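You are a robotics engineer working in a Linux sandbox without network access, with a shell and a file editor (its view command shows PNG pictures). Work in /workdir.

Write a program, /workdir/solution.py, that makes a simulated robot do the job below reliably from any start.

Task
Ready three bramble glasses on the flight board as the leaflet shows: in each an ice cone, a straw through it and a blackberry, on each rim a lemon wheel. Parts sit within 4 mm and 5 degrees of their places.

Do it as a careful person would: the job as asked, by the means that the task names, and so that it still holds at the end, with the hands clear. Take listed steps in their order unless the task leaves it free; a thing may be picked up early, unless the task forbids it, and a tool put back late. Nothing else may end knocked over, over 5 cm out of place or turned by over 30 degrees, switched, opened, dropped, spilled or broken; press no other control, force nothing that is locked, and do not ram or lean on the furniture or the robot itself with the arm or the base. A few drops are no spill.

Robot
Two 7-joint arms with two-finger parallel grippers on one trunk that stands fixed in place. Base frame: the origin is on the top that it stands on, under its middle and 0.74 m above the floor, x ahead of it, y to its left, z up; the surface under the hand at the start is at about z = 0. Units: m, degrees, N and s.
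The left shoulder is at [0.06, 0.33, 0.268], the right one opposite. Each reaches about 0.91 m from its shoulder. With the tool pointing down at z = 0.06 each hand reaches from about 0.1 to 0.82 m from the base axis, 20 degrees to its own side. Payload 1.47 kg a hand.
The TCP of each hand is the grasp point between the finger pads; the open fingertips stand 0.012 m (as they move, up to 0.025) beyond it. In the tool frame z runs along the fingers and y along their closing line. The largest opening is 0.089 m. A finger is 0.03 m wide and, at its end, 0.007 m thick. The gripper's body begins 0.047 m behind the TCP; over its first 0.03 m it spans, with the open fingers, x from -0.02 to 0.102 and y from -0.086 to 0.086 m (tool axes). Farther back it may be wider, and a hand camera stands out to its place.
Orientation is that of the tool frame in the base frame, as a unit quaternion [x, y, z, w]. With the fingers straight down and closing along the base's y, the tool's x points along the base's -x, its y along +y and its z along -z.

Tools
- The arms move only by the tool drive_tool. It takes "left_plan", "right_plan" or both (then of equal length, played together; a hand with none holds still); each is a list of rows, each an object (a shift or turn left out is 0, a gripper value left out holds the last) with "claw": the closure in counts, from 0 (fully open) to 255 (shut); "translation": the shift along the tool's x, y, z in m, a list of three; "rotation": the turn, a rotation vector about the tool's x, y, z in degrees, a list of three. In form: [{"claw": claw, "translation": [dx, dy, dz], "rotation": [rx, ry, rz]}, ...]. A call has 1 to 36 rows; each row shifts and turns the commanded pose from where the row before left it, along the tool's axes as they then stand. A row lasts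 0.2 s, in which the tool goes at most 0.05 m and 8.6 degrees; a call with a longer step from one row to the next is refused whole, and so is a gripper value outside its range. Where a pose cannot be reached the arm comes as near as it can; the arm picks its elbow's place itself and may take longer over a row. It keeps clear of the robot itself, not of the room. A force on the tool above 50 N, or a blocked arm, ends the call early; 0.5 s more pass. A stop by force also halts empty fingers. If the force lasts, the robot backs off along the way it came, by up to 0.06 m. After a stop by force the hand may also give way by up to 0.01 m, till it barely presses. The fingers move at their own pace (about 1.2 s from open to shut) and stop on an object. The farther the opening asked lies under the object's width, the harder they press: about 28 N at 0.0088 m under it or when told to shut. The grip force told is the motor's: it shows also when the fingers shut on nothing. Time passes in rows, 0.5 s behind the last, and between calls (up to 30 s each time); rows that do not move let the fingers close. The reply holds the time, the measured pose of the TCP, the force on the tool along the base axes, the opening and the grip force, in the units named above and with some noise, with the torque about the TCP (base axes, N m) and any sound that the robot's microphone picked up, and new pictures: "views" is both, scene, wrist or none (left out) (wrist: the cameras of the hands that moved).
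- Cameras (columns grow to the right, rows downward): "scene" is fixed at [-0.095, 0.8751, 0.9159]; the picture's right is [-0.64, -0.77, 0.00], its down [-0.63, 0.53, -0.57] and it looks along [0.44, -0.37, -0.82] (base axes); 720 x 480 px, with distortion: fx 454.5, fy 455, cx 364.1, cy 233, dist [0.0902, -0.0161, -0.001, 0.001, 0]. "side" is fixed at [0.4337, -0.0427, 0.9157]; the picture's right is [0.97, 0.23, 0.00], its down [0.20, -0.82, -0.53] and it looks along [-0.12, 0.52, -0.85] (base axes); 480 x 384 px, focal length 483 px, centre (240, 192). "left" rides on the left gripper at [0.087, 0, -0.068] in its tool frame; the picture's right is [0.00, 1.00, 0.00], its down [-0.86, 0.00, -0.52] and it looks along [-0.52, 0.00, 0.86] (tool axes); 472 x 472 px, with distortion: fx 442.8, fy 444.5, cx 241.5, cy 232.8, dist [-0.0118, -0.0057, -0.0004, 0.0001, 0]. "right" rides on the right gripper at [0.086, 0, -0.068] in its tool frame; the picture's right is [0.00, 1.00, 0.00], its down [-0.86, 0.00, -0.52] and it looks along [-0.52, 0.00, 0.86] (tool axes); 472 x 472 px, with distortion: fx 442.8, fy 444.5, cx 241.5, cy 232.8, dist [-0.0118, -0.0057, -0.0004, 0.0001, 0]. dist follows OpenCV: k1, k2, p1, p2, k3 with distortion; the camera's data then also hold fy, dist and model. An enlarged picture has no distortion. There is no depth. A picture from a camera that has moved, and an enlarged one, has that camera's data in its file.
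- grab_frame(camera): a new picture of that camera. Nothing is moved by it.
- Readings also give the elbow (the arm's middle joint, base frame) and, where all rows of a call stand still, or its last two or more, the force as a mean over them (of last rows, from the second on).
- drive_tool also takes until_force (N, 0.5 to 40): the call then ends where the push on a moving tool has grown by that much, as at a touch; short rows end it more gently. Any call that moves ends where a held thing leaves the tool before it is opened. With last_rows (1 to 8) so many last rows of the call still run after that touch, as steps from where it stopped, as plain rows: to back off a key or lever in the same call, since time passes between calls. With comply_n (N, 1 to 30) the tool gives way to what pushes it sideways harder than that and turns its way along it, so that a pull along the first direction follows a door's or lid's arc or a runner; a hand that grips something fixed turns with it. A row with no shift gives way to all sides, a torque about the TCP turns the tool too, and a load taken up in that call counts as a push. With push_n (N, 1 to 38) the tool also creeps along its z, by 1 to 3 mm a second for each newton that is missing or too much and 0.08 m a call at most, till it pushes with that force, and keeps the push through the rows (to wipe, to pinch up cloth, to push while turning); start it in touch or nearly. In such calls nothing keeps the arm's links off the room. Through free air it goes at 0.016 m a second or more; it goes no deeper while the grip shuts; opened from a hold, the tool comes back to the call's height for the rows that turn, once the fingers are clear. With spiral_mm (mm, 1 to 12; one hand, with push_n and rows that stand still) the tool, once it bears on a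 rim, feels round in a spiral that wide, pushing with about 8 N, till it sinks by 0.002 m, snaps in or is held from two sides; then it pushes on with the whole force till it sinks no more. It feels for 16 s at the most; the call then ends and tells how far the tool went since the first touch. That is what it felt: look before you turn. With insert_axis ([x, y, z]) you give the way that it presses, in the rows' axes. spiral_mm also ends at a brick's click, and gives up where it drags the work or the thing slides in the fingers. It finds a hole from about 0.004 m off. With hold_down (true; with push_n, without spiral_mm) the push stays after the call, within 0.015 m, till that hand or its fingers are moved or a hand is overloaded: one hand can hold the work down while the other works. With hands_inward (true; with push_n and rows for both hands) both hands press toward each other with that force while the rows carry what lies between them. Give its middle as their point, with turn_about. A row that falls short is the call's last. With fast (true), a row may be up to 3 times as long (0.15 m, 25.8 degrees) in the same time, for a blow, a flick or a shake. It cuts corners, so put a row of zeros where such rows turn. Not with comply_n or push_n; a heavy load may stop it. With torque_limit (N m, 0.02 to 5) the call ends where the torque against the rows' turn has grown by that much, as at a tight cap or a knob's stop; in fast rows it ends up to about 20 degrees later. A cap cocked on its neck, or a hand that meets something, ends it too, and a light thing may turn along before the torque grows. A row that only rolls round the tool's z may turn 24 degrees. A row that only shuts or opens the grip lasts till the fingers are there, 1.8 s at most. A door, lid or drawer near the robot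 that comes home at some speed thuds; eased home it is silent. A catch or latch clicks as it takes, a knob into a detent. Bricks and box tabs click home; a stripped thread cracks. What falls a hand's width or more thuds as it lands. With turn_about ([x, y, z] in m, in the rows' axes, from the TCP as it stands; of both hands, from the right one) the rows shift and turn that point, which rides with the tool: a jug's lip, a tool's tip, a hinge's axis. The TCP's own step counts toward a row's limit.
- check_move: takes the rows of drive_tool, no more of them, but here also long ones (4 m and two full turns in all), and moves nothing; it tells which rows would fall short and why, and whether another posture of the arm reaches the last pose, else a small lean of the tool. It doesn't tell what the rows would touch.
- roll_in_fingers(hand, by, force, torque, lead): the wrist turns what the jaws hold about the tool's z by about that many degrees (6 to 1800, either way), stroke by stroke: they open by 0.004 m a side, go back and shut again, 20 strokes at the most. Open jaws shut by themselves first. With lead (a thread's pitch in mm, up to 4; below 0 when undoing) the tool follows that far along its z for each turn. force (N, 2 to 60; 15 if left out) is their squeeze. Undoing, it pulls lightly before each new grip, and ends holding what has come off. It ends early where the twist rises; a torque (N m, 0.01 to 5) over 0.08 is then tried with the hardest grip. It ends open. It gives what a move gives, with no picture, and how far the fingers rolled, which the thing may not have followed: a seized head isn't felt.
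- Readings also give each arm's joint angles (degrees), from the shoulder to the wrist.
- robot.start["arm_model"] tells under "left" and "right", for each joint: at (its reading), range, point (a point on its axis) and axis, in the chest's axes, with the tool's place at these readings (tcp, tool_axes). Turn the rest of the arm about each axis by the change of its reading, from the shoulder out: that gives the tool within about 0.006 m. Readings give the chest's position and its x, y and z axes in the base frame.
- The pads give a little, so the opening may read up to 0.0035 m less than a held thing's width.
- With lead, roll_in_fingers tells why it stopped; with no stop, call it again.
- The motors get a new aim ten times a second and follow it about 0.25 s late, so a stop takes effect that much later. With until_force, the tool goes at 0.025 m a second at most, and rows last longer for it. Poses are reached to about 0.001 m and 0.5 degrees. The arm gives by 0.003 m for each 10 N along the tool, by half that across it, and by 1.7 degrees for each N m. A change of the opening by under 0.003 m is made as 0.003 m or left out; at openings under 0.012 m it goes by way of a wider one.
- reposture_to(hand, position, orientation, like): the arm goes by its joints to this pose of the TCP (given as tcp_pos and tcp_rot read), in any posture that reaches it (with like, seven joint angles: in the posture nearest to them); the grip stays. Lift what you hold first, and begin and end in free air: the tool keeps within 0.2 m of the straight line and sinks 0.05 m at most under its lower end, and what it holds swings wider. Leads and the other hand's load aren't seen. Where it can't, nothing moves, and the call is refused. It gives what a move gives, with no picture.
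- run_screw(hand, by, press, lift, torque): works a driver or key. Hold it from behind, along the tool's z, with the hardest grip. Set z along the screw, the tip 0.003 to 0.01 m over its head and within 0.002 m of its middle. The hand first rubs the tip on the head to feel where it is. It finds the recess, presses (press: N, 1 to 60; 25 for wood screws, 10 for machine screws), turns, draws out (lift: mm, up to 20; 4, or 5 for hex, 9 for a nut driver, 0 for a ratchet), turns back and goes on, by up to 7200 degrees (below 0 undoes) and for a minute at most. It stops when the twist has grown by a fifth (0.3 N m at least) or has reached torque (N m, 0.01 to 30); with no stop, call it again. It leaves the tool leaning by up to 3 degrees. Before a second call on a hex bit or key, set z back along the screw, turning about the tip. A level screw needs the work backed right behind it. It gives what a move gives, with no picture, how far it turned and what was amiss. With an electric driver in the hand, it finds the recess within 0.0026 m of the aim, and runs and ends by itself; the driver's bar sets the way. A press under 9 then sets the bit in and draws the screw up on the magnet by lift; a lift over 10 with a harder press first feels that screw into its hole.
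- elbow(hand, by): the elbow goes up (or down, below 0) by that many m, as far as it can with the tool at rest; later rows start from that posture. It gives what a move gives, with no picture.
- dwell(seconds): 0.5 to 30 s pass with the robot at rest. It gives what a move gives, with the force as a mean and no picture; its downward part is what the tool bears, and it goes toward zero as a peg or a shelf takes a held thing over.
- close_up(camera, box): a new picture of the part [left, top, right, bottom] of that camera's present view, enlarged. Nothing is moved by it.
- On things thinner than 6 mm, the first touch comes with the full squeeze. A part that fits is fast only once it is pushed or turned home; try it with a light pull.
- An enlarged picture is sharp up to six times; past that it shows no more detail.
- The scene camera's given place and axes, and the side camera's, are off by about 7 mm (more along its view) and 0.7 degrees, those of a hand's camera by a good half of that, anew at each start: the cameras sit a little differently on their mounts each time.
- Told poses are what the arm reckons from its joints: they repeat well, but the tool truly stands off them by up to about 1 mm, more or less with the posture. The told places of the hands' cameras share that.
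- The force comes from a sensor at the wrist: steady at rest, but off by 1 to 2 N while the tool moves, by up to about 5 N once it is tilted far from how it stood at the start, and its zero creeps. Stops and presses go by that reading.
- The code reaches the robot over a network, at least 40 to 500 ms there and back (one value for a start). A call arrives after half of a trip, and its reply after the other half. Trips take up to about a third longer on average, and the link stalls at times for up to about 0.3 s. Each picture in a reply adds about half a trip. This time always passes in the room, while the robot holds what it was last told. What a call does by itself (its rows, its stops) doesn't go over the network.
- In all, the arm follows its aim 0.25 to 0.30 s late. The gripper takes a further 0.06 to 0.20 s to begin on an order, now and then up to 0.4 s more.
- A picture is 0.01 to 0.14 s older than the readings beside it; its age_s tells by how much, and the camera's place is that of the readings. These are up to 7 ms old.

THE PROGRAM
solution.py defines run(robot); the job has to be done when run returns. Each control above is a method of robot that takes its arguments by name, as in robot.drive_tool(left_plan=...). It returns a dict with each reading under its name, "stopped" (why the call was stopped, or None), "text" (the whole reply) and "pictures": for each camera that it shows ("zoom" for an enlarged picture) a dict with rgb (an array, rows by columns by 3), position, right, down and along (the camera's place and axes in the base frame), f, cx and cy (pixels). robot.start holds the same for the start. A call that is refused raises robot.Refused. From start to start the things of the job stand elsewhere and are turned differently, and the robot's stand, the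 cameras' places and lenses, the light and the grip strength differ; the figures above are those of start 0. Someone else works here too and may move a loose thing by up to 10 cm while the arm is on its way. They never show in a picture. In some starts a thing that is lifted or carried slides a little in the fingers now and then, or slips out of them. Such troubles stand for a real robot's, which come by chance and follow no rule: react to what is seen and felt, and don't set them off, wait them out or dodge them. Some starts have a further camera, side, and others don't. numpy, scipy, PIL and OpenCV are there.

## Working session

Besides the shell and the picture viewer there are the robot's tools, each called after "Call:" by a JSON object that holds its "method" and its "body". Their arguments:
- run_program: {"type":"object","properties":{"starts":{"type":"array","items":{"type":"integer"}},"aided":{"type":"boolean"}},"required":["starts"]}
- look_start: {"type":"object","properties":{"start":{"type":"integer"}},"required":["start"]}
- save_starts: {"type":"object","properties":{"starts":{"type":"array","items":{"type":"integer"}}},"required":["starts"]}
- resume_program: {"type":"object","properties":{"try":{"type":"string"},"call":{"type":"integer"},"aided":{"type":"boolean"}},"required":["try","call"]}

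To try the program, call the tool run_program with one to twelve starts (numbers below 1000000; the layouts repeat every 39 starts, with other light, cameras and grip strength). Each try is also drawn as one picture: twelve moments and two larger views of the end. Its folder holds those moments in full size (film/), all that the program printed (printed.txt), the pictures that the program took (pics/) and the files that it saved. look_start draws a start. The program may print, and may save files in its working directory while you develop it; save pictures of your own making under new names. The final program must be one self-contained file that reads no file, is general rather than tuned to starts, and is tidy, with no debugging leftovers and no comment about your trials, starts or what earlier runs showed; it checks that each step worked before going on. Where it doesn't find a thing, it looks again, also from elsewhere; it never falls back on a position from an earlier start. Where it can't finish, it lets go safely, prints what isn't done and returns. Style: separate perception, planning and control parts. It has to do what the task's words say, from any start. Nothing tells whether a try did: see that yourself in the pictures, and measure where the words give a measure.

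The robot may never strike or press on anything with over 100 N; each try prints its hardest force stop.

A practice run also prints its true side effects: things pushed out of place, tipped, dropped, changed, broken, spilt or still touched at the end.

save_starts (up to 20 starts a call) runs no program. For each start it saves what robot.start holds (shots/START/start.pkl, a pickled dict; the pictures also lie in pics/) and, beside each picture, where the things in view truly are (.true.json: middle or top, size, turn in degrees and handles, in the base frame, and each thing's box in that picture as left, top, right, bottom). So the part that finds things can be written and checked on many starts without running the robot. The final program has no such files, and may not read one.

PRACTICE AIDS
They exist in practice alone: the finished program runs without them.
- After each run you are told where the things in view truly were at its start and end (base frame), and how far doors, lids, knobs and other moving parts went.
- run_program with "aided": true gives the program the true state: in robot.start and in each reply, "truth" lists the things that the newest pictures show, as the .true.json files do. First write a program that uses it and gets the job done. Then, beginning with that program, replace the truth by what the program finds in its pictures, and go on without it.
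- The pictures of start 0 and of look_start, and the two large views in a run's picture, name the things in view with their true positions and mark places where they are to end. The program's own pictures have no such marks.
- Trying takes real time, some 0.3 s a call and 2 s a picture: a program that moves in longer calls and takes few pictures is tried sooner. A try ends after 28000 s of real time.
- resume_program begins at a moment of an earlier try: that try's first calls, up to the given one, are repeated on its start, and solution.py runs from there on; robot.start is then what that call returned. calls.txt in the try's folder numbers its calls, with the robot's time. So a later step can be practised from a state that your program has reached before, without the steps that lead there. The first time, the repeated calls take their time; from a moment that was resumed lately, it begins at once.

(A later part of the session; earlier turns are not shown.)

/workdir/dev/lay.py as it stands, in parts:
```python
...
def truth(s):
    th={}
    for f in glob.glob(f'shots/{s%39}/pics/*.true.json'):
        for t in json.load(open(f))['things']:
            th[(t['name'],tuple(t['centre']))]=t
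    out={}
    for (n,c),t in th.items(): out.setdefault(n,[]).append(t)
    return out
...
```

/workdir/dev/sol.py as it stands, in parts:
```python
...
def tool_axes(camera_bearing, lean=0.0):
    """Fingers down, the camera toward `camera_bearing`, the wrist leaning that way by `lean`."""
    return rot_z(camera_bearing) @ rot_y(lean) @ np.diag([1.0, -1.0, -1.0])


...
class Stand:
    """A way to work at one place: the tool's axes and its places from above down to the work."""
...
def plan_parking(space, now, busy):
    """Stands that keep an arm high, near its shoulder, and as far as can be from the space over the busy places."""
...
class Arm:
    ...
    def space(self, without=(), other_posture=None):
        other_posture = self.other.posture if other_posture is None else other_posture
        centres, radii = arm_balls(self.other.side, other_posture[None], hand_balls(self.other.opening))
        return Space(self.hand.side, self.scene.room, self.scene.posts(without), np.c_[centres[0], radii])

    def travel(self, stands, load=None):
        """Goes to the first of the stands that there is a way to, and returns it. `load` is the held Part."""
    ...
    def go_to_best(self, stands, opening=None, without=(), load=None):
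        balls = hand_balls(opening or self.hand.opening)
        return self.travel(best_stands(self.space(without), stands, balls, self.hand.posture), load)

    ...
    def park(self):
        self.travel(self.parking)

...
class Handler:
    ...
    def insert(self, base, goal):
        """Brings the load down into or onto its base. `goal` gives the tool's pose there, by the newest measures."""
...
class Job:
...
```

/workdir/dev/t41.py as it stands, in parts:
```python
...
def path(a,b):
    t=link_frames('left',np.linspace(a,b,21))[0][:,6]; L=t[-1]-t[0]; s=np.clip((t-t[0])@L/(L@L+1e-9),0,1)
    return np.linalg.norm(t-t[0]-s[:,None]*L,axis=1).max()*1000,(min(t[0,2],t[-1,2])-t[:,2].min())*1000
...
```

```bash
cd /workdir; sed -n 295,475p parts/50_job.py; cat dev/ed.py
```

```text
            turns.append(turn + rotvec_of(hand.rot @ tool.rot.T)[2])
            widths.append(hand.opening + 2 * CONE_TAPER * (hand.pos[2] - tool.pos[2]))
            hand.set_opening(grip.loose)
        flat = flat_of(np.array(turns), np.array(widths), np.arccos(-grasp.rot[2, 2]))
        cone.pose, cone.felt = Pose(cone.pos, rot_z(flat) @ cone.pose.rot), True
        hand.move(hand.pos + grip.rises[0] * UP, (cone.pose @ grasp).rot, 0.1)

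    def take(self, part, target, obstacles):
        """Picks the part up in such a way that it can be brought to the target."""
        hand, kind, grip = self.hand, part.kind, grip_of(part)
        spaces = [replace(self.arm.space(), posts=posts) for posts in obstacles]
        if kind is CONE and part.upright and not part.felt:
            self.feel_flats(part, spaces[0])
        self.approach(part, plan_pick(part, target, *spaces, hand.posture))
        if not self.close(grip):
            raise Missing(kind, part)
        pose = part.pose
        if part.upright:
            view = hand.view().among(self.scene.hiding(part))
            fit = fit_gripped(part, view)
            pose = fit.pose if fit.confirms(kind) else pose
            if kind is CONE:
                self.learn_skew(part, view)
        self.scene.forget(part)
        self.load, self.grip, self.origin, self.held = part, grip, part.pose, hand.pose.inverse() @ pose
        hand.move(hand.pos + grip.rises[0] * UP, speed=0.1)
        self.sight_load(hand.view())

    def put(self, station):
        """Puts the load in its place; returns the stand, noted with the tool's pose at the release.

        If the load slips out over that, it may well have fallen into place."""
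        part, kind = self.load, self.load.kind
        stands = self.scene.target(kind, station).stands(self.held.inverse())
        stand = self.arm.go_to_best(stands, self.grip.loose, station.receivers(kind), part)

        def place():
            poses = self.scene.target(kind, station).poses()
            return min(poses, key=lambda pose: np.linalg.norm(pose.rot - stand.note.rot))

        def goal():
            return self.scene.target(kind, station).release(place(), self.held.inverse())

        with suppress(Dropped):
            self.insert(station.base(kind), goal)
        part.pose, station.parts[kind] = place(), part
        return replace(stand, note=self.let_go(self.grip.loose, 0.07))

    def insert(self, base, goal):
        """Brings the load down into or onto its base. `goal` gives the tool's pose there, by the newest measures."""
        hand, kind, descents = self.hand, self.load.kind, self.grip.descents
        for trial in (0, 0.0015, -0.0015):
            view = hand.view()
            self.sight_load(view)
            self.sight(base, 0.0025, view)
            self.hover(goal(), descents[-1])
            view = hand.view()
            self.sight_load(view)
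            if kind is not GLASS:
                self.sight(base, 0.001, view)
            if self.lower(goal().shifted(trial * grip_axes(view.tool)[0])):
                return
            hand.move(at_height(hand.pos, goal().pos[2] + descents[0]), speed=0.1)
        raise Setback(f"a {kind.name} does not go into its place")

    def lower(self, tool):
        """Lowers the load from just over its place till it rests; tells whether it has gone all the way."""
        hand, kind = self.hand, self.load.kind
        self.hover(tool, GRIPS[kind].descents[-1])
        if kind is GLASS:
            return self.seat_glass(tool)
        if kind is BERRY:
            hand.feel_toward(tool.pos + 0.001 * UP, 3, 0.015)
            if hand.pos[2] < tool.pos[2] + 0.004:
                hand.settle_finely(tool.pos, tool.rot, tool.rot[:, 1])
            return hand.pos[2] < tool.pos[2] + 0.004
        if not hand.feel_toward(tool.pos - 0.006 * UP, 3, 0.015) and kind is CONE:
            return False
        if kind is CONE and hand.pos[2] < tool.pos[2] + 0.006:
            hand.settle_at(at_height(tool.pos, hand.pos[2] + 0.0003), tool.rot, 0.02)
        return hand.pos[2] < tool.pos[2] + 0.006

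    def seat_glass(self, tool):
        """A carried glass hangs a little askew, so its foot may land on the seat's edge; then it is moved off that."""
        hand, aim, (along, across) = self.hand, tool.pos, grip_axes(tool)
        seated, step = aim[2] + 0.004, 0.0
        for _ in range(9):
            if not hand.feel_toward(aim - 0.006 * UP, 3, 0.015):
                break
            if hand.pos[2] < seated:
                return True
            seated = max(seated, hand.pos[2] - 0.005)
            side = hand.bearing_side(hand.pos[2] - BOARD_TOP)
            step = -np.sign(side @ along) * (0.0025 if step * (side @ along) <= 0 else 0.0014)
            aim = aim + step * along - 0.0008 * (side @ across) * across
            hand.move(at_height(aim, hand.pos[2]), speed=0.02)
        return False

    def let_go(self, opening, rise):
        """Opens the fingers and draws back; returns the tool's pose at the release."""
        self.hand.set_opening(opening)
        self.load, released = None, self.hand.pose
        self.hand.move(released.pos + rise * UP, speed=0.1)
        return released

    def set_down(self, spots):
        """Stands the load on one of the spots, where it counts as stock again."""
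        hand, part, grip = self.hand, self.load, self.grip
        part.pose = hand.pose @ self.held
        pose = self.arm.go_to_best(spots.stands(self.held.inverse()), grip.loose, load=part).note
        self.sight_load(hand.view())
        tool = pose @ self.held.inverse()
        self.hover(tool, grip.rises[-1])
        hand.feel_toward(tool.pos - 0.0015 * UP, 3)
        part.pose = pose
        self.scene.stock.append(part)
        self.let_go(grip.loose, grip.rises[0])

    def put_back(self):
        """Sets the load down where it came from, or else on the bare table."""
        try:
            self.set_down(Spots(self.load.kind, [self.origin]))
        except NoWay:
            self.set_down(self.scene.clearing(self.load))

    def abandon(self):
        """The last resort: lowers the load till it touches something, and lets go."""
        self.hand.feel_toward(at_height(self.hand.pos, 0.025), 3)
        self.let_go(self.grip.wide, 0.1)

    def shift_glass(self, shift, earlier):
        """Takes a seated glass again just as it was let go from the earlier stand, and moves it by `shift`."""
        hand, grip, tool = self.hand, GRIPS[GLASS], earlier.note
        self.arm.travel([earlier])
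        self.hover(tool, grip.rises[-1])
        if not hand.feel_toward(tool.pos, 3):
            hand.settle_at(tool.pos, tool.rot, 0.02)
            if self.close(grip):
                with suppress(Dropped):
                    hand.move(tool.pos + 0.0015 * UP, speed=0.02)
                    hand.settle_finely(tool.pos + 0.0015 * UP + shift, tool.rot, unit(shift))
                    hand.feel_toward(hand.pos - 0.004 * UP, 3, 0.015)
        return replace(earlier, note=self.let_go(grip.loose, 0.07))

    def shift_cone(self, station, direction, distance, earlier=None):
        """Pinches a cone's top with the jaws' middle off to one side, so that they draw it there; returns the stand.

        The arm repeats itself better than the camera measures, so a shift can go on from an earlier one's stand."""
        hand, cone, shift = self.hand, station.parts[CONE], distance * heading(direction)
        hand.set_opening(CONE_TIP.wide + 2 * abs(distance))
        if earlier:
            stand, tool = self.arm.travel([earlier]), earlier.note.shifted(shift)
            self.hover(tool, CONE_TIP.rises[-1])
        else:
            close_by = [part for part in station.parts.values() if part.kind is not STRAW]
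            stand = self.arm.go_to_best(cone_tip_stands(cone, direction), without=close_by)
            grasp = standing(cone.pos).inverse() @ Pose(stand.path[-1], stand.rot)
            self.hover(standing(cone.pos) @ grasp, CONE_TIP.rises[-1])
            view, glass = hand.view(), station.parts[GLASS]
            if not self.sight(cone, 0.001, view):       # the straw hides it; so it is reckoned from the glass
                before = glass.pos
                self.sight(glass, 0.001, view)
                cone.pose = cone.pose.shifted(glass.pos - before)
            tool = standing(cone.pos + shift - self.skew * stand.rot[:, 1]) @ grasp
        if not hand.feel_toward(tool.pos, 3):
            hand.settle_to_pinch(tool.pos, tool.rot)
            if self.close(CONE_TIP):
                self.learn_skew(cone, hand.view())
            tool = tool.shifted((hand.tip_error(tool.pos, tool.rot) @ tool.rot[:, 1]) * tool.rot[:, 1])
        self.let_go(CONE_TIP.loose, CONE_TIP.rises[0])
        return replace(stand, note=tool)

    def learn_skew(self, cone, view):
        """The jaws centre what they hold, so a cone in them tells how far the camera's reckoning is off sideways."""
        fit = fit_gripped(cone, view)
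        if fit.confirms(CONE):
            self.skews.append(view.tool.inverse().apply(fit.pose.apply(CONE_HEIGHT / 2 * UP))[1])

    @property
    def skew(self):
        return np.median(self.skews) if self.skews else 0.0
def sub(path,a,b,n=1):
    path='/workdir/'+path; s=open(path).read(); assert s.count(a)>=1,(path,a); open(path,'w').write(s.replace(a,b,n))
def between(path,a,b,new):
    path='/workdir/'+path; s=open(path).read(); i=s.index(a); j=s.index(b,i+1) if b else len(s); open(path,'w').write(s[:i]+new+s[j:])
```

```bash
cd /workdir; cat parts/26_scene.py; cat dev/l.sh; cat dev/debug.py
```

```text
# ======================================================================================
# Perception: what is believed about the scene
# ======================================================================================

class Station:
    """One seat of the board, with the parts that have been put there."""

    def __init__(self, board, index):
        self.board, self.index, self.parts = board, index, {}

    @property
    def seat(self):
        return self.board.pose.apply([self.index * SEAT_PITCH, 0, 0])

    def awaits(self, kind):
        """Whether a part of this kind is still to be placed or checked, has its support, and supports nothing."""
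        return (not (kind in self.parts and self.parts[kind].checked) and all(k in self.parts for k in RESTS_ON[kind])
                and not any(kind in RESTS_ON[k] for k in self.parts))

    def base(self, kind):
        """The part that receives one of this kind."""
        return self.board if kind is GLASS else self.parts[CONE if kind is STRAW else GLASS]

    def receivers(self, kind):
        """What the fingers may come close to when they work on a part of this kind here."""
        return [self.parts.get(GLASS), self.parts.get(CONE) if kind in (STRAW, BERRY) else None]

    def axis(self, kind):
        """A point on the axis round which a part of this kind is placed."""
        return self.seat if kind is GLASS else self.base(kind).pos


class Scene:
    """What is believed about the room and the job's things."""

    def __init__(self):
        self.room = Room()
        self.board = None
        self.surveyed = None    # the board's pose as it was measured along with a camera's errors
        self.direction = 0.0    # the leaflet's long axis, from the board's; the board looks the same from both ends
        self.stations = []
        self.stock = []         # the parts that are not on the board
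        self.empty_places = []  # where a part was believed to be, and was not

    def set_board(self, board):
        self.board = board
        self.stations = sorted((Station(board, index) for index in (-1, 0, 1)),
                               key=lambda station: level_distance(station.seat, SHOULDER["left"]))

    def see_board(self, pose):
        """The survey of the board is more exact than a passing look, as long as the board stays where it was.

        If it was moved, what stands on it has gone along."""
        first = self.surveyed
        stayed = level_distance(pose.pos, first.pos) < 0.004 and abs(wrap(pose.yaw - first.yaw)) < 0.025
        change = (first if stayed else pose) @ self.board.pose.inverse()
        for part in self.placed() + [self.board]:
            part.pose = change @ part.pose

    @property
    def yaw(self):
        return self.board.pose.yaw + self.direction

    def target(self, kind, station):
        """Where a part of this kind is wanted now.

        A falling berry wedges the cone aside, and can be let down but not raised: till it is in, the cone leads."""
        axis = station.axis(kind)
        if kind is CONE and BERRY not in station.parts:
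            axis = axis + cone_lead(self.yaw)
        elif kind is GLASS:
            axis = axis - GLASS_LAG * heading(self.yaw + BERRY.bearing)
        return Target(kind, axis, self.yaw)

    def misfit(self, part, station):
        """How far a placed part is from its place, as a shift and as an angle."""
        place = self.target(part.kind, station).poses()[0]
        turn = abs(wrap(part.pose.yaw - place.yaw, np.pi)) if part.kind is WHEEL else 0.0
        return part.pos - place.pos, max(part.pose.tilt, turn)

    def placed(self, kind=None):
        return [part for station in self.stations for part in station.parts.values() if kind in (None, part.kind)]

    def stocked(self, kind):
        return [part for part in self.stock if part.kind is kind]

    def hiding(self, part):
        """The placed parts that can hide this one. A glass's wall bends the light too much for what is inside it."""
        return [other for other in self.placed()
                if other is not part and (other.kind is not GLASS or part.kind in (BOARD, CONE, BERRY))]

    def forget(self, part):
        """The part is no longer where it was; nor is what rested on it."""
        self.stock = [other for other in self.stock if other is not part]
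        for station in self.stations:
            if station.parts.get(part.kind) is part:
                station.parts = {kind: other for kind, other in station.parts.items()
                                 if part.kind not in (kind, *RESTS_ON[kind])}

    def posts(self, without=()):
        parts = self.stock + self.placed() + [self.board]
        return np.vstack([np.zeros((0, 4))] + [part.posts() for part in parts if part and part not in without])

    def obstacles(self, part, station):
        """The posts to keep clear of in taking the part, and those in putting it in its place at the station."""
        placing = self.posts([part] + station.receivers(part.kind))
        return placing if level_distance(part.pos, station.seat) < RIM_RADIUS + 0.005 else self.posts([part]), placing

    def clearing(self, part, lying=False):
        """A few roomy places on the bare table where the part could stand, or lie. A straw cannot stand."""
        places, posts, chosen = self.room.clearings(), self.posts([part]), []
        leeway = (np.linalg.norm(places[:, None] - posts[:, :2], axis=2) - posts[:, 2]).min(1)
        reach = np.linalg.norm(places - SHOULDER["left"][:2], axis=1)
        merit = np.minimum(np.minimum(leeway, self.room.wall_y - places[:, 1]), 0.16) - 0.3 * np.abs(reach - 0.42)
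        for k in np.argsort(-merit):
            roomy = leeway[k] > 0.04 + part.kind.height / 2
            if roomy and len(chosen) < 6 and all(level_distance(places[k], other) > 0.08 for other in chosen):
                chosen.append(places[k])
        _, tilt, height = RESTS[part.kind][0] if lying or part.kind is STRAW else (2, 0, part.kind.height / 2)
        tilts = WHEEL_ROLLS if part.kind is WHEEL else [np.radians(tilt)]
        return Spots(part.kind, [Pose(at_height(place, height), rot_z(yaw) @ rot_y(tilt))
                                 for place, yaw, tilt in product(chosen, np.arange(8) * np.pi / 4, tilts)])


#!/bin/bash
# notable events only
for d in "$@"; do for r in /workdir/runs/$d*; do echo "## $(basename $r)"; python3 - $r/log.txt <<'P'
import sys,re
out=''; cur=''; ev=[]
def flush():
    global out,ev
    if ev: out+='\n'+cur+' '+' '.join(ev[:7])+(' ...%d more'%(len(ev)-7) if len(ev)>7 else '')
    ev=[]
worst={}; last=''
for l in open(sys.argv[1]):
    n,l=l[:5].strip(),re.sub(r'\s+',' ',l[5:].strip()).replace('[ ','[').replace(' ]',']')
    if l.startswith('=='): flush(); cur=n+' '+re.sub(r' t=.*','',l[3:])+':'; mis=0
    elif l.startswith('FINAL'):
        flush()
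        v=[[float(x) for x in m.split()] for m in re.findall(r'\[([^\]]*)\]',l)]
        bad=len(v)<3 or any(sum(x*x for x in a)**.5>3.2 for a in v) or ('berry' not in l and any(abs(int(x))>4 for m in re.findall(r'\] (\d+)/?(-?\d+)?',l) for x in m if x))
        if bad: out+='\n'+l
    elif l.startswith('end'): flush(); out+='\n'+l
    elif l.startswith('MISFIT'):
        mis+=1
        if mis>3 and "review" not in cur or 'UNSEEN' in l: ev.append('redo'+re.sub(r'MISFIT [a-z ]+','',l))
    elif re.match(r'SETBACK in (bring|check|insert|set_down|search)|SETDOWN|EXAMINED|!!|DROP|.*Error|UNDONE|board again|TRUE',l):
        if l!=last or True: ev.append('<'+n+' '+l.replace('SETBACK in ','').replace('Setback ','').replace('Missing ','').replace(' was not found',' n/f')[:110 if l.startswith('TRUE') else 60]+'>')
        last=l
flush()
print(out.strip('\n'))
P
done; done

import pickle, sys, time, traceback
np.set_printoptions(precision=1,suppress=True,linewidth=200)
LOG=open('log.txt','w'); REC=[]; G={'n':0,'truth':[],'clock':0}
NAMES={'serving glass':GLASS,'ice cone':CONE,'purple straw':STRAW,'lemon wheel':WHEEL,'garnish blackberry':BERRY,'flight board':BOARD}
def say(*a): print('%4d'%G['n'],*a,file=LOG,flush=True)
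def mm(v): return np.round(np.asarray(v,float)*1000,1)
def caller(k=2):
    f=sys._getframe(k); out=[]
    while f and len(out)<3:
        if f.f_code.co_name not in ('measured','sight','go_to_best','wrapped','<lambda>','<listcomp>','<genexpr>','traced'): out.append(f.f_code.co_name)
        f=f.f_back
    return out
_call=Rig.call
def call(self,control,**a):
    try: r=_call(self,control,**a)
    except Refusal as e: say('   refusal',control,str(e)[:90],caller()); raise
    except Dropped: G['n']+=1; say('   DROPPED',control,self.reply['stopped'][:40],mm(self.reply[G['job'].worker.hand.side+'_tcp_pos'])); raise
    G['n']+=1; G['clock']=r.get('clock',G['clock'])
    if 'truth' in r and control=='grab_frame': G['truth']=r['truth']
    heard=[l for l in r['text'].split('\n') if 'heard' in l]
    if heard or (r['stopped'] and 'asked' not in r['stopped'] and 'it sank' not in r['stopped']): say('   !!',control,r['stopped'],heard,mm(self.reply[G['job'].worker.hand.side+'_tcp_pos']))
    if control=='check_move' and 'fall short' in r['text']: say('   short:',r['text'][:160].replace('\n',' '))
    return r
Rig.call=call
_view=Hand.view
def view(self):
    v=_view(self); v.truth=G['truth']; v.index=len(REC)
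    REC.append(dict(side=self.side,n=G['n'],tag='/'.join(caller()),truth=v.truth,tool=(v.tool.pos,v.tool.rot),opening=v.opening,cam={k:x for k,x in self.rig.reply['pictures'][self.side].items() if k!='rgb'},q=self.posture,mount=self.camera.mount,wood=self.camera.wood,fits=[]))
    return v
Hand.view=view
def err(kind,pose,truth):
    c=[t for t in truth if NAMES.get(t['name']) is kind]
    if not c: return ''
    t=min(c,key=lambda t:np.linalg.norm(t['centre']-pose.pos))
    return 'ERR %s tilt %d'%(mm(pose.pos-t['centre']),t['tilt'])+(' yaw %.0f'%np.degrees(wrap(pose.yaw-np.radians(t['yaw']),np.pi)) if kind in(WHEEL,BERRY,BOARD) else '')
def trace_fit(name):
    f=globals()[name]
    def traced(part,views,*a,**k):
        fit=f(part,views,*a,**k); who=caller()[0]; V=views if isinstance(views,list) else [views]
        if who not in ('plain_in_all','calibrate','find_standing','find_fallen','fit_fallen') and V:
            REC[V[-1].index]['fits'].append((name,part.kind.name,(part.pose.pos,part.pose.rot),(fit.pose.pos,fit.pose.rot),fit.quality))
            say('  v%d %s %s %s q %.2f sh %.2f%s moved %s tilt %.1f'%(V[-1].index,who,name[4:],part.kind.name,fit.quality,fit.shown,'' if fit.confirms(part.kind) else ' UNCONFIRMED',mm(fit.pose.pos-part.pos),np.degrees(fit.pose.tilt)),err(part.kind,fit.pose,V[-1].truth))
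        return fit
    globals()[name]=traced
for name in [n for n in list(globals()) if n.startswith('fit_') and n!='fit_outline']: trace_fit(name)
def trace(cls,name,after=None,before=None):
    if not hasattr(cls,name): return
    f=getattr(cls,name)
    def wrapped(self,*a,**k):
        if before: say(*before(self,*a,**k))
        try: r=f(self,*a,**k)
        except Setback as e: say('  SETBACK in',name,type(e).__name__,e); raise
        if after: say(*after(self,r,*a,**k))
        return r
    setattr(cls,name,wrapped)
_next=Job.next_step
def next_step(self):
    r=_next(self)
    if r and r!=G.get('step'): say('==',r[0].name,r[1].index,'t=%d'%G['clock'])
    G['step']=r; return r
Job.next_step=next_step
trace(Job,'review',before=lambda s:('== review t=%d'%G['clock'],))
trace(Scout,'examine',after=lambda s,r,p:('  EXAMINED',r,mm(p.pos),'tilt %.0f'%np.degrees(p.pose.tilt),'lying' if p.lying else ''))
trace(Handler,'set_down',after=lambda s,r,sp:('  SETDOWN',mm(s.scene.stock[-1].pos),'tilt %.0f'%np.degrees(s.scene.stock[-1].pose.tilt)))
_jrun=Job.run
def jrun(self):
    try: _jrun(self)
    except Exception: say('Error',traceback.format_exc()); print(traceback.format_exc()[-600:]); raise
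Job.run=jrun
for name in ('take','put','insert'): trace(Handler,name)
trace(Job,'check'); trace(Job,'bring')
trace(Handler,'shift_cone',before=lambda s,st,a,d,e=None:('  SHIFT',mm(d*heading(a)),'back' if d<0 else '','again' if e else '','skews',mm(s.skews)))
trace(Hand,'settle_finely',after=lambda s,r,p,rot,d:('  fine %.2f'%(s.tip_error(p,rot)@d*1000),mm(s.tip_error(p,rot))))
trace(Scout,'inspect',after=lambda s,r,st,kinds:('  MISFIT',*['%s %s %.0f'%(k.name,mm(s.scene.misfit(st.parts[k],st)[0]),np.degrees(s.scene.misfit(st.parts[k],st)[1])) for k in kinds],'UNSEEN '+str([p.kind.name for p in r]) if r else ''))
trace(Scout,'find_board_again',after=lambda s,r:('board again',mm(s.scene.board.pos)))
def lost(s,r,k,*a,**kw):
    T={}
    for r in REC[-6:]:
        for t in r['truth']:
            if NAMES.get(t['name']) is k: T[tuple(t['centre'])]=t
    return ('TRUE',k.name,['%s %d'%(mm(t['centre']).round().astype(int),t['tilt']) for t in T.values()])
trace(Job,'search',after=lost)
trace(Scout,'look_round_board',after=lambda s,r:('ORIENT',s.hand.side,mm(s.hand.camera.mount)))
trace(Arm,'park',after=lambda s,r:('park',s.hand.side,mm(s.hand.pos)))
_flat=flat_of
def flat_of(t,w,l):
    r=_flat(t,w,l); say('  flat %.1f lean %.0f'%(np.degrees(r),np.degrees(l)),np.round(w*1000,2).tolist()); return r
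trace(Worker,'effort',after=lambda s,r,p,*a:('  eff',s.hand.side,'%.1f'%r) if caller(3)[0] in ('assign',) else ('',))
trace(Job,'garnish_effort',after=lambda s,r,d:('effort %.1f %.1f'%(d,r),))
trace(Scout,'take_stock',after=lambda s,r,k,*a,**kw:('stock',k.name,[mm(p.pos).round().tolist() for p in s.scene.stocked(k)]))
trace(Scout,'survey',after=lambda s,r:('room %.2f %.2f %.2f'%(s.room.wall_y,s.room.back_x,s.room.clutter_y),'mount',mm(s.hand.camera.mount)))
trace(Hand,'close_on',after=lambda s,r,*a:('  closed %.1f mm %.1f N lean %.0f'%(s.opening*1000,s.squeeze,np.degrees(np.arcsin(-s.rot[2,0]))),))
trace(Hand,'close_gently',after=lambda s,r,*a:('  closed %.1f mm %.1f N lean %.0f t=%d'%(s.opening*1000,s.squeeze,np.degrees(np.arcsin(-s.rot[2,0])),G['clock']),))
trace(Hand,'bearing_side',after=lambda s,r,*a:('  side',(r*100).round(),'toolx',(s.rot[:,0]*100).round()))
trace(Hand,'move',after=lambda s,r,*a,**k:('   moved',mm(s.pos),s.reading('wrist_force'),mm(s.reading('moment'))) if caller(3)[0]=='bearing_side' else ('',))
trace(Hand,'feel_toward',after=lambda s,r,p,*a,**k:('  feel',r,mm(s.pos-p),s.reading('wrist_force'),'lean %.0f'%np.degrees(np.arcsin(-s.rot[2,0]))))
trace(Arm,'travel',after=lambda s,r,*a,**k:('  travel cost %.1f'%r.cost,caller(3)[0]) if r.cost>3 else ('',))
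_say=say
def say(*a):
    if a!=('',): _say(*a)
_rep=Hand.reposture
def rep(self,q):
    a=self.posture
    try: _rep(self,q)
    except Refusal: raise
    except Setback: say('  BLOCK from',np.degrees(a),'to',np.degrees(q),'at',np.degrees(self.posture)); raise
    if np.abs(self.posture-q).max()>.035: say('  OFFPOSTURE',np.degrees(q),'got',np.degrees(self.posture-q))
Hand.reposture=rep
_init=Job.__init__
def init(self,robot): _init(self,robot); G['job']=self
Job.__init__=init
_run=run
def run(robot):
    try: _run(robot)
    except Exception: say(traceback.format_exc()); print(traceback.format_exc()[-600:])
    finally:
        j=G['job']; say('UNDONE',j.undone()) if j.undone() else 0; pickle.dump(REC,open('rec.pkl','wb')); say('end t=%d cpu %d'%(G['clock'],time.process_time()))
        if j.scene.board: pickle.dump(dict(board=(j.scene.board.pos,j.scene.board.pose.yaw),direction=j.scene.direction),open('end.pkl','wb'))
        T={}
        for r in REC[-8:]:
            for t in r['truth']: T[t['name'],tuple(t['centre'])]=t
        b=[t for t in T.values() if t['name']=='flight board']
        if b and j.scene.board:
            b=b[0]; yaw=np.radians(b['yaw']); yaw+=np.pi*(np.cos(yaw-j.scene.board.pose.yaw-j.scene.direction)<0)
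            for kind in KINDS:
                out=[]
                for i in (-1,0,1):
                    f=Target(kind,b['centre']+i*SEAT_PITCH*heading(yaw),yaw).poses()[0]; c=[t for t in T.values() if NAMES.get(t['name']) is kind]
                    t=min(c,key=lambda t:np.linalg.norm(t['centre']-f.pos),default=None)
                    out.append('none' if t is None else '%s %d'%(mm(t['centre']-f.pos).round().astype(int),t['tilt'])+('/%.0f'%np.degrees(wrap(np.radians(t['yaw'])-f.yaw,np.pi)) if kind in(WHEEL,BERRY) else ''))
                say('FINAL',kind.name.ljust(12),*out)
_see=Scene.see_board
def see(s,p):
    b=s.board.pose; _see(s,p)
    if level_distance(b.pos,s.board.pos)>.001: say('  !! board moved',mm(s.board.pos-b.pos),np.degrees(s.board.pose.yaw-b.yaw).round(1))
Scene.see_board=see
```

```bash
cd /workdir; ls runs | tail -14; dev/l.sh 080_start110; grep -n "== lemon" -A3 runs/080_start110/log.txt | cut -c1-160 | head -30; grep -n "room" runs/080_start110/log.txt; cat dev/t56.py | head -40
```

```text
079_start95
079_start96
080_start101
080_start102
080_start103
080_start105
080_start106
080_start107
080_start108
080_start109
080_start110
080_start97
080_start98
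080_start99
## 080_start110
149 glass -1: redo[0.5 -0.5 0.5] 0
626 lemon wheel 1: <649 bring NoWay the arm finds no way there> <658 SETDOWN [429.3 158.9 32.] tilt 0> <702 !! drive_tool stopped in row 2 (left hand): the arm was bloc> <710 !! drive_tool stopped in row 3 (left hand): the arm was bloc> <710 insert the left hand was stopped: stopped in row 3 (left han> <710 bring the left hand was stopped: stopped in row 3 (left hand> <721 SETDOWN [431.8 159.3 32.] tilt 0> ...11 more
end t=2031 cpu 164
FINAL straw [2 0 0] 0 [1 2 0] 0 [4 -2 0] 0
280: 626 == lemon wheel 1 t=920
281- 626   eff right 3.1
282- 626   eff left 3.7
283- 629   travel cost 3.4 approach
--
402: 870 == lemon wheel 0 t=1215
403- 870   eff left 3.0
404- 870   eff right 2.5
405- 872   OFFPOSTURE [   9.1  -18.    31.3  125.     6.8   43.5 -147.2] got [-3.2 -0.4  2.9 -0.3  1.3  0.5 -1.1]
--
422: 915 == lemon wheel -1 t=1275
423- 915   eff left 2.2
424- 917   OFFPOSTURE [   4.7   -1.1   24.9  131.3    0.6   49.7 -141.9] got [-2.1  0.1  2.2 -0.1 -0.3  0.1  0.3]
425- 922   v176 approach standing lemon wheel q 0.58 sh 1.00 moved [-0.5 -0.6  0. ] tilt 0.0 ERR [ 0.1 -0.1  0. ] tilt 0 yaw -0
48:  68 room 0.50 0.72 -0.41 mount [ 0.6  1.1 -0.7 -4.6 -3.2 -1.7]
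import sys,pickle,numpy as np,glob
sys.path.insert(0,'/workdir/dev')
from t55 import *
rows=[]
for f in sorted(glob.glob('runs/0[5-9]*/rec.pkl')):
    try: R=pickle.load(open(f,'rb'))
    except Exception: continue
    if not R or not isinstance(R[0],dict) or 'side' not in R[0]: continue
    for a,b in zip(R,R[1:]):
        if a['side']!=b['side']: continue
        pa,ra=a['tool']; pb,rb=b['tool']
        if np.linalg.norm((pa-pb)[:2])<0.008 and np.abs(ra-rb).max()<0.05 and b['n']-a['n']<40 and a['tag'].split('/')[0] in('approach','insert','take','shift_cone') and b['tag'].split('/')[0] in('approach','insert','take','shift_cone'):
            p=follow(a['side'],a['q'][None],pb[None],rb[None],6)[-1]
            rows.append((np.degrees(np.abs(p[0]-b['q']).max()),f[5:-8],a['n'],a['side'],b['tag'].split('/')[0],np.degrees(p[0]),np.degrees(b['q']-p[0]),comps(a['side'],p,b['opening'])[0]))
print(len(rows))
rows.sort(key=lambda r:-r[0])
for r in rows[:22]: print(*r[1:])
print()
for k in (0,3):
    rows.sort(key=lambda r:r[-1][k])
    for r in rows[:10]: print(*r[1:])
    print()
```

```bash
cd /workdir; sed -n 280,402p runs/080_start110/log.txt | cut -c1-190 | grep -v "  v[0-9]"; python3 - <<'P'
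import sys; sys.path.insert(0,'dev')
from lay import truth
for s in (32,35,34):
    T=truth(s)
    print(s,{k:[[round(x,2) for x in t['centre'][:2]] for t in v] for k,v in T.items() if k in('flight board','lemon wheel','garnish blackberry')}, T['flight board'][0]['yaw'])
P
```

```text
 626 == lemon wheel 1 t=920
 626   eff right 3.1
 626   eff left 3.7
 629   travel cost 3.4 approach
 641   feel False [ 0.3 -0.2  0.8] [ 0.  -0.3  0.4] lean 0
 644   closed 6.8 mm 2.3 N lean -0
 648    refusal reposture_to reposture_to was refused: it found no way there; nothing moved ['reposture', 'rep', 'hop']
 649    short: right hand would fall short: row 12 (row 12: the arm would meet the other arm; short by 0.011 m and 2.0 degrees; no clear posture reaches the last pose from her
 649   SETBACK in travel NoWay the arm finds no way there
 649   SETBACK in put NoWay the arm finds no way there
 649   SETBACK in bring NoWay the arm finds no way there
 656   feel True [-0.1  0.1  0.8] [ 0.1 -0.2  1. ] lean -0
 658   SETDOWN [429.3 158.9  32. ] tilt 0
 658   eff right 12.9
 658   eff left 3.7
 660 park right [ 139.  -619.9  368.2]
 663   travel cost 3.7 approach
 675   feel False [-0.2  0.7  0.2] [-0.5  0.   0.2] lean 0
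 676   closed 7.2 mm 1.2 N lean 0
 702    !! drive_tool stopped in row 2 (left hand): the arm was blocked (forearm on something outside); the commanded pose is now the measured one [] [163.8 195.  163.7]
 702   feel True [ 1.3  1.2 34.7] [-0.3 -0.1  0.3] lean 0
 710    !! drive_tool stopped in row 3 (left hand): the arm was blocked (forearm on something outside); the commanded pose is now the measured one [] [165.4 194.4 168.4]
 710   SETBACK in move Setback the left hand was stopped: stopped in row 3 (left hand): the arm was blocked (forearm on something outside); the commanded pose is now the measured one
 710   SETBACK in insert Setback the left hand was stopped: stopped in row 3 (left hand): the arm was blocked (forearm on something outside); the commanded pose is now the measured one
 710   SETBACK in put Setback the left hand was stopped: stopped in row 3 (left hand): the arm was blocked (forearm on something outside); the commanded pose is now the measured one
 710   SETBACK in bring Setback the left hand was stopped: stopped in row 3 (left hand): the arm was blocked (forearm on something outside); the commanded pose is now the measured one
 711   OFFPOSTURE [ -5.2 -60.4  37.4 162.9  32.9  74.7 -27.9] got [-2.8 -1.8  2.1 -0.3  2.1  1.7 -2.2]
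 712   OFFPOSTURE [-22.8 -39.2  49.4 152.4  33.3  60.6 -10.7] got [-2.9 -1.7  2.4 -0.4  2.3  1.4 -2.2]
 713   OFFPOSTURE [-49.3 -17.7  71.7 135.5  21.6  52.4  17.1] got [-2.2 -2.   1.8 -0.2  2.6  0.8 -1.9]
 719   feel True [-0.2 -0.4  0.8] [-0.7 -0.3  0.3] lean 0
 721   SETDOWN [431.8 159.3  32. ] tilt 0
 721   eff left 3.5
 721   eff right 13.7
 724   travel cost 3.5 approach
 736   feel False [0.5 1.1 0.6] [-0.4 -0.2  0.2] lean 0
 737   closed 7.2 mm 2.8 N lean 0
 743   OFFPOSTURE [ -4.8 -82.2  29.1 155.   29.6 104.  -54.5] got [-4.  -2.6  1.  -0.3  1.6  2.2 -3.5]
 754    !! drive_tool stopped in row 2 (left hand): the arm was blocked (forearm on something outside); the commanded pose is now the measured one [] [165.4 195.6 163.8]
 754   feel True [ 2.4  2.5 35.2] [-0.4 -0.1  0.2] lean -0
 764    !! drive_tool stopped in row 1 (left hand): the arm was blocked (forearm on something outside); the commanded pose is now the measured one [] [162.9 195.4 162.7]
 764   feel True [ 0.6  1.1 34.1] [-0.2 -0.2  0.2] lean 0
 769   SETBACK in insert Setback the left hand does not reach its aim
 769   SETBACK in put Setback the left hand does not reach its aim
 769   SETBACK in bring Setback the left hand does not reach its aim
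 778   feel True [0.3 0.2 0.9] [-0.3  0.1  0.8] lean 0
 780   SETDOWN [431.6 159.   32. ] tilt 0
 780   eff left 3.5
 780   eff right 13.7
 783   travel cost 3.5 approach
 795   feel False [ 0.   0.5 -0.3] [-0.3 -0.1  0.3] lean 0
 798   closed 6.8 mm 2.8 N lean 0
 804   OFFPOSTURE [ -4.6 -82.1  28.9 155.1  29.4 103.9 -54.5] got [-4.2 -2.6  1.2 -0.3  1.8  2.3 -3.5]
 815    !! drive_tool stopped in row 2 (left hand): the arm was blocked (forearm on something outside); the commanded pose is now the measured one [] [166.1 195.9 163.6]
 815   feel True [ 3.4  2.2 35.2] [-0.4 -0.1  0.5] lean -0
 818    !! drive_tool stopped in row 3 (left hand): the arm was blocked (forearm on something outside); the commanded pose is now the measured one [] [166.2 193.9 175.8]
 818   SETBACK in move Setback the left hand was stopped: stopped in row 3 (left hand): the arm was blocked (forearm on something outside); the commanded pose is now the measured one
 818   SETBACK in insert Setback the left hand was stopped: stopped in row 3 (left hand): the arm was blocked (forearm on something outside); the commanded pose is now the measured one
 818   SETBACK in put Setback the left hand was stopped: stopped in row 3 (left hand): the arm was blocked (forearm on something outside); the commanded pose is now the measured one
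 818   SETBACK in bring Setback the left hand was stopped: stopped in row 3 (left hand): the arm was blocked (forearm on something outside); the commanded pose is now the measured one
 819   OFFPOSTURE [ -3.3 -58.9  35.4 162.   30.5  73.9 -25.9] got [-2.6 -0.9  2.  -0.3  1.8  1.2 -1.8]
 827   feel True [0.4 0.1 1.2] [ 0.  -0.1  0.7] lean -0
 829   SETDOWN [431.6 158.9  32. ] tilt 0
 829   eff left 3.5
 829   eff right 13.7
 832   travel cost 3.5 approach
 844   feel False [ 0.2  0.3 -0.2] [-0.2 -0.2  0.3] lean 0
 847   closed 6.8 mm 2.4 N lean 0
 863    !! drive_tool stopped in row 12 (left hand): the arm was blocked (forearm on something outside); the commanded pose is now the measured one [] [164.8 186.6 136.1]
 863   feel True [ 1.4 -6.   7.5] [-0.8  1.7  1.8] lean 0
 870   MISFIT lemon wheel [-0.4 -1.6  0.2] 1 
 870 == lemon wheel 0 t=1215
32 {'flight board': [[0.17, 0.05]], 'garnish blackberry': [[0.44, -0.01], [0.45, -0.05], [0.45, -0.1]], 'lemon wheel': [[0.43, 0.16], [0.44, 0.11], [0.44, 0.07]]} -96.0
35 {'flight board': [[0.21, 0.2]], 'garnish blackberry': [[0.41, 0.14], [0.41, 0.09], [0.41, 0.04]], 'lemon wheel': [[0.36, 0.29], [0.38, 0.25], [0.39, 0.21]]} -91.0
34 {'flight board': [[0.15, 0.17]], 'garnish blackberry': [[0.42, 0.06], [0.43, 0.02], [0.44, -0.03]], 'lemon wheel': [[0.45, 0.23], [0.45, 0.19], [0.45, 0.14]]} 2.0
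```

```bash
cd /workdir; grep -n "park\|short" runs/080_start110/log.txt | cut -c1-260; sed -n 645,652p runs/080_start110/calls.txt | cut -c1-400; grep -c "meet the other arm" runs/0[6-8]*/log.txt | grep -v ":0"; grep -h "short:" runs/07[5-9]*/log.txt runs/08*/log.txt | sed 's/.*(row [0-9]*: //' | cut -c1-50 | sed 's/short by.*//' | sort | uniq -c; grep -c "refusal" runs/07[5-9]*/log.txt runs/08*/log.txt | grep -v ":0"
```

```text
1:   2 park right [ 136.9 -620.   367.9]
212: 471 park left [299.9 330.5 367.7]
291: 649    short: right hand would fall short: row 12 (row 12: the arm would meet the other arm; short by 0.011 m and 2.0 degrees; no clear posture reaches the last pose from her
300: 660 park right [ 139.  -619.9  368.2]
595:1457 park left [299.9 330.6 367.4]
645 944.0 s grab_frame
646 946.2 s drive_tool
647 946.4 s grab_frame
648 948.5 s reposture_to
649 949.0 s check_move
650 950.8 s reposture_to
651 951.1 s check_move
652 951.3 s grab_frame
runs/066_start21/log.txt:1
runs/073_start9/log.txt:1
runs/079_start104/log.txt:1
runs/080_start110/log.txt:1
      2 the arm would meet the other arm; 
runs/079_start104/log.txt:1
runs/080_start110/log.txt:1
```

```bash
cd /workdir; grep -n -B6 -A8 "meet the other arm" runs/079_start104/log.txt | cut -c1-200 | grep -v "  v[0-9]"; grep -n "park" runs/079_start104/log.txt; cat dev/t55.py; ls runs/080_start110 | head -20
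```

```text
363- 850   feel False [-0.3  0.1  0.2] [ 0.   0.2 -0.2] lean 30
364- 917   closed 22.4 mm 0.7 N lean 30 t=1282
367- 925    refusal reposture_to reposture_to was refused: it found no way there; nothing moved ['reposture', 'rep', 'hop']
368: 926    short: right hand would fall short: row 15 (row 15: the arm would meet the other arm; short by 0.011 m and 2.0 degrees; no clear posture reaches the last pose from her
369- 926   SETBACK in travel NoWay the arm finds no way there
370- 926   SETBACK in put NoWay the arm finds no way there
371- 926   SETBACK in bring NoWay the arm finds no way there
372- 927   OFFPOSTURE [ 42.2   5.9  -9.6 132.5  47.   42.1  71.3] got [-6.8 -0.1  6.9  0.2 -0.7 -0.6  0.5]
374- 933   feel True [0.4 0.1 1.1] [ 0.1 -0.1  0.8] lean 30
375- 935   SETDOWN [411.   -9.1  13. ] tilt 0
376- 935   eff right 18.0
1:   2 park right [ 137.2 -619.3  367.7]
273: 630 park left [296.7 372.2 367.8]
378: 937 park right [ 138.8 -619.5  367.7]
440:1104 park left [296.7 372.5 368.3]
544:1457 park right [ 138.1 -620.1  368.4]
import sys,pickle,numpy as np,glob
sys.path.insert(0,'/workdir/dev')
from sol import *
np.set_printoptions(precision=0,suppress=True,linewidth=200)
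def comps(side,q,opening):
    hand=hand_balls(opening); centres,radii=arm_balls(side,q,hand); link=np.r_[ARM_LINKS,np.full(len(hand),6)]
    pick=lambda m:(centres[:,m],radii[m])
    col=lambda c,r:post_gaps(c,r,np.array([[*s[:2],COLUMN_RADIUS,COLUMN_TOP] for s in SHOULDER.values()]))
    return 1000*np.array([col(*pick((link>=3)&(link<6)))+0.004,col(*pick(link==6))-0.014,ball_gaps(*pick(link>=2),MAST_BALLS[:,:3],MAST_BALLS[:,3])-0.01,
      ball_gaps(*pick((link==4)|(link==5)),*pick(link<=2))+0.002,ball_gaps(*pick(link==6),*pick(link<=2))-0.037,ball_gaps(*pick(link==6),*pick(link==3))]).T
if __name__=='__main__':
    R=pickle.load(open('runs/080_start110/rec.pkl','rb'))
    for r in R:
        if r['n'] in (693,750,760,811,859):
            q=r['q']; pos,rot=r['tool']
            P=follow(r['side'],q[None],(pos-[0,0,.036])[None],rot[None],4)[:,0]
            print(r['n'])
            for p in np.vstack([q[None],P]): print('  ',np.degrees(p),comps(r['side'],p[None],r['opening'])[0])
    rows=[]
    for f in sorted(glob.glob('runs/0[6-8]*/rec.pkl')):
        try: R=pickle.load(open(f,'rb'))
        except Exception: continue
        if not R or not isinstance(R[0],dict): continue
        for r in R:
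            if 'side' in r: rows.append((np.degrees(r['q'][3]),f[5:-8],r['n'],r['side'],r['tag'],np.degrees(r['q']),comps(r['side'],r['q'][None],r['opening'])[0]))
    rows.sort(key=lambda r:-r[0]); print(len(rows),[sum(r[0]>a for r in rows) for a in (150,160,165,170,175)])
    for r in rows[:30]: print(*r[1:])
calls.txt
end.pkl
film
film.png
log.txt
pics
printed.txt
rec.pkl
solution.py
```

```bash
cd /workdir; cat dev/build.py; cat > dev/exp14.py <<'P'

import re, pickle
def run(robot):
    job = Job(robot); L, Rr = job.workers; rng = np.random.default_rng(1); out = []
    job.scene.room.wall_y = 0.62; job.scene.room.clutter_y = -0.6
    Rr.arm.park()
    for busy in ([(0.17,0.05),(0.17,0.16),(0.17,-0.06),(0.44,0.1)], [(0.25,0.1),(0.35,0.1),(0.15,0.1),(0.44,0.0)]):
      for wall in (0.5, 0.56):
        job.scene.room.wall_y = wall
        Rr.arm.park()
        try: L.arm.travel(plan_parking(L.arm.space(), L.hand.posture, busy))
        except Setback as e: print('park', e); continue
        print('left', L.hand.pos, np.degrees(L.hand.posture).round())
        for k in range(14):
            stands = [Stand(tool_axes(rng.uniform(0, 6.3), rng.uniform(-0.6, 0.6)), [np.array([rng.uniform(0.16, 0.36), rng.uniform(-0.02, 0.06), rng.uniform(0.22, 0.3)])])]
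            try: Rr.arm.go_to_best(stands)
            except Setback: continue
            h = Rr.hand
            for j in range(5):
                goal = np.array([rng.uniform(0.14, 0.4), rng.uniform(0.25, 0.36), rng.uniform(0.13, 0.3)])
                step = (goal - h.pos) / 36
                text = robot.check_move(right_plan=[{"translation": (step @ h.rot).tolist()}] * 36)["text"]
                out.append(dict(ql=L.hand.posture, qr=h.posture, pos=h.pos, rot=h.rot, goal=goal, text=text))
    pickle.dump(out, open('arms.pkl', 'wb'))
    print(len(out), sum('other arm' in o['text'] for o in out))
P
python3 dev/build.py dev/exp14.py
```

```text
import glob,sys
src=''.join(open(f).read() for f in sorted(glob.glob('/workdir/parts/*.py')))
open('/workdir/dev/sol.py','w').write(src)
extra=''.join('\n'+open(f).read() for f in sys.argv[1:])
open('/workdir/solution.py','w').write(src.rstrip('\n')+'\n'+extra)
```

Call:
{"method": "run_program", "body": {"starts": [0], "aided": true}}

```text
start 0: the program ran to its end; ended at 231 s after 358 calls; force stops 0; side effects: none; picture: runs/081_start0/film.png
truly, at the start (base frame, m): flight board middle [0.223, 0.578, 0.009], turned 133.0 degrees; serving glass middle [0.193, 0.843, 0.048], turned 82.0 degrees; ice cone middle [0.28, 0.293, 0.054], turned -88.0 degrees; purple straw middle [0.425, 0.192, 0.088], turned -90.0 degrees; garnish blackberry middle [0.459, 0.494, 0.013], turned -10.0 degrees; lemon wheel middle [0.443, 0.65, 0.032], turned 27.0 degrees; serving glass middle [0.465, 0.779, 0.048], turned 56.0 degrees; ice cone middle [0.37, 0.295, 0.054], turned -18.0 degrees; purple straw middle [0.47, 0.192, 0.088], turned -90.0 degrees; garnish blackberry middle [0.459, 0.448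, 0.013], turned -1.0 degrees; lemon wheel middle [0.464, 0.61, 0.032], turned 27.0 degrees; serving glass middle [0.328, 0.805, 0.048], turned -157.0 degrees; ice cone middle [0.46, 0.298, 0.054], turned 52.0 degrees; purple straw middle [0.515, 0.192, 0.088], turned -90.0 degrees; garnish blackberry middle [0.459, 0.402, 0.013], turned 8.0 degrees; lemon wheel middle [0.484, 0.57, 0.032], turned 27.0 degrees
truly, at the end (base frame, m): flight board middle [0.223, 0.578, 0.009], turned 133.0 degrees; serving glass middle [0.193, 0.843, 0.048], turned 82.0 degrees; ice cone middle [0.28, 0.293, 0.054], turned -88.0 degrees; purple straw middle [0.425, 0.192, 0.088], turned -90.0 degrees; garnish blackberry middle [0.459, 0.494, 0.013], turned -10.0 degrees; lemon wheel middle [0.443, 0.65, 0.032], turned 27.0 degrees; serving glass middle [0.465, 0.779, 0.048], turned 56.0 degrees; ice cone middle [0.37, 0.295, 0.054], turned -18.0 degrees; purple straw middle [0.47, 0.192, 0.088], turned -90.0 degrees; garnish blackberry middle [0.459, 0.448, 0.013], turned -1.0 degrees; lemon wheel middle [0.464, 0.61, 0.032], turned 27.0 degrees; serving glass middle [0.328, 0.805, 0.048], turned -157.0 degrees; ice cone middle [0.46, 0.298, 0.054], turned 52.0 degrees; purple straw middle [0.515, 0.192, 0.088], turned -90.0 degrees; garnish blackberry middle [0.459, 0.402, 0.013], turned 8.0 degrees; lemon wheel middle [0.484, 0.57, 0.032], turned 27.0 degrees
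left [0.2996 0.3299 0.3678] [-18. -47.  10. 131.   7.  95.  80.]
left [0.2775 0.4314 0.368 ] [ -5. -47. -12. 131.  -8.  96. 102.]
left [0.2998 0.3296 0.3679] [-18. -46.  10. 131.   7.  95.  80.]
left [0.2775 0.4321 0.368 ] [ -5. -47. -12. 131.  -8.  96. 102.]
280 119
```

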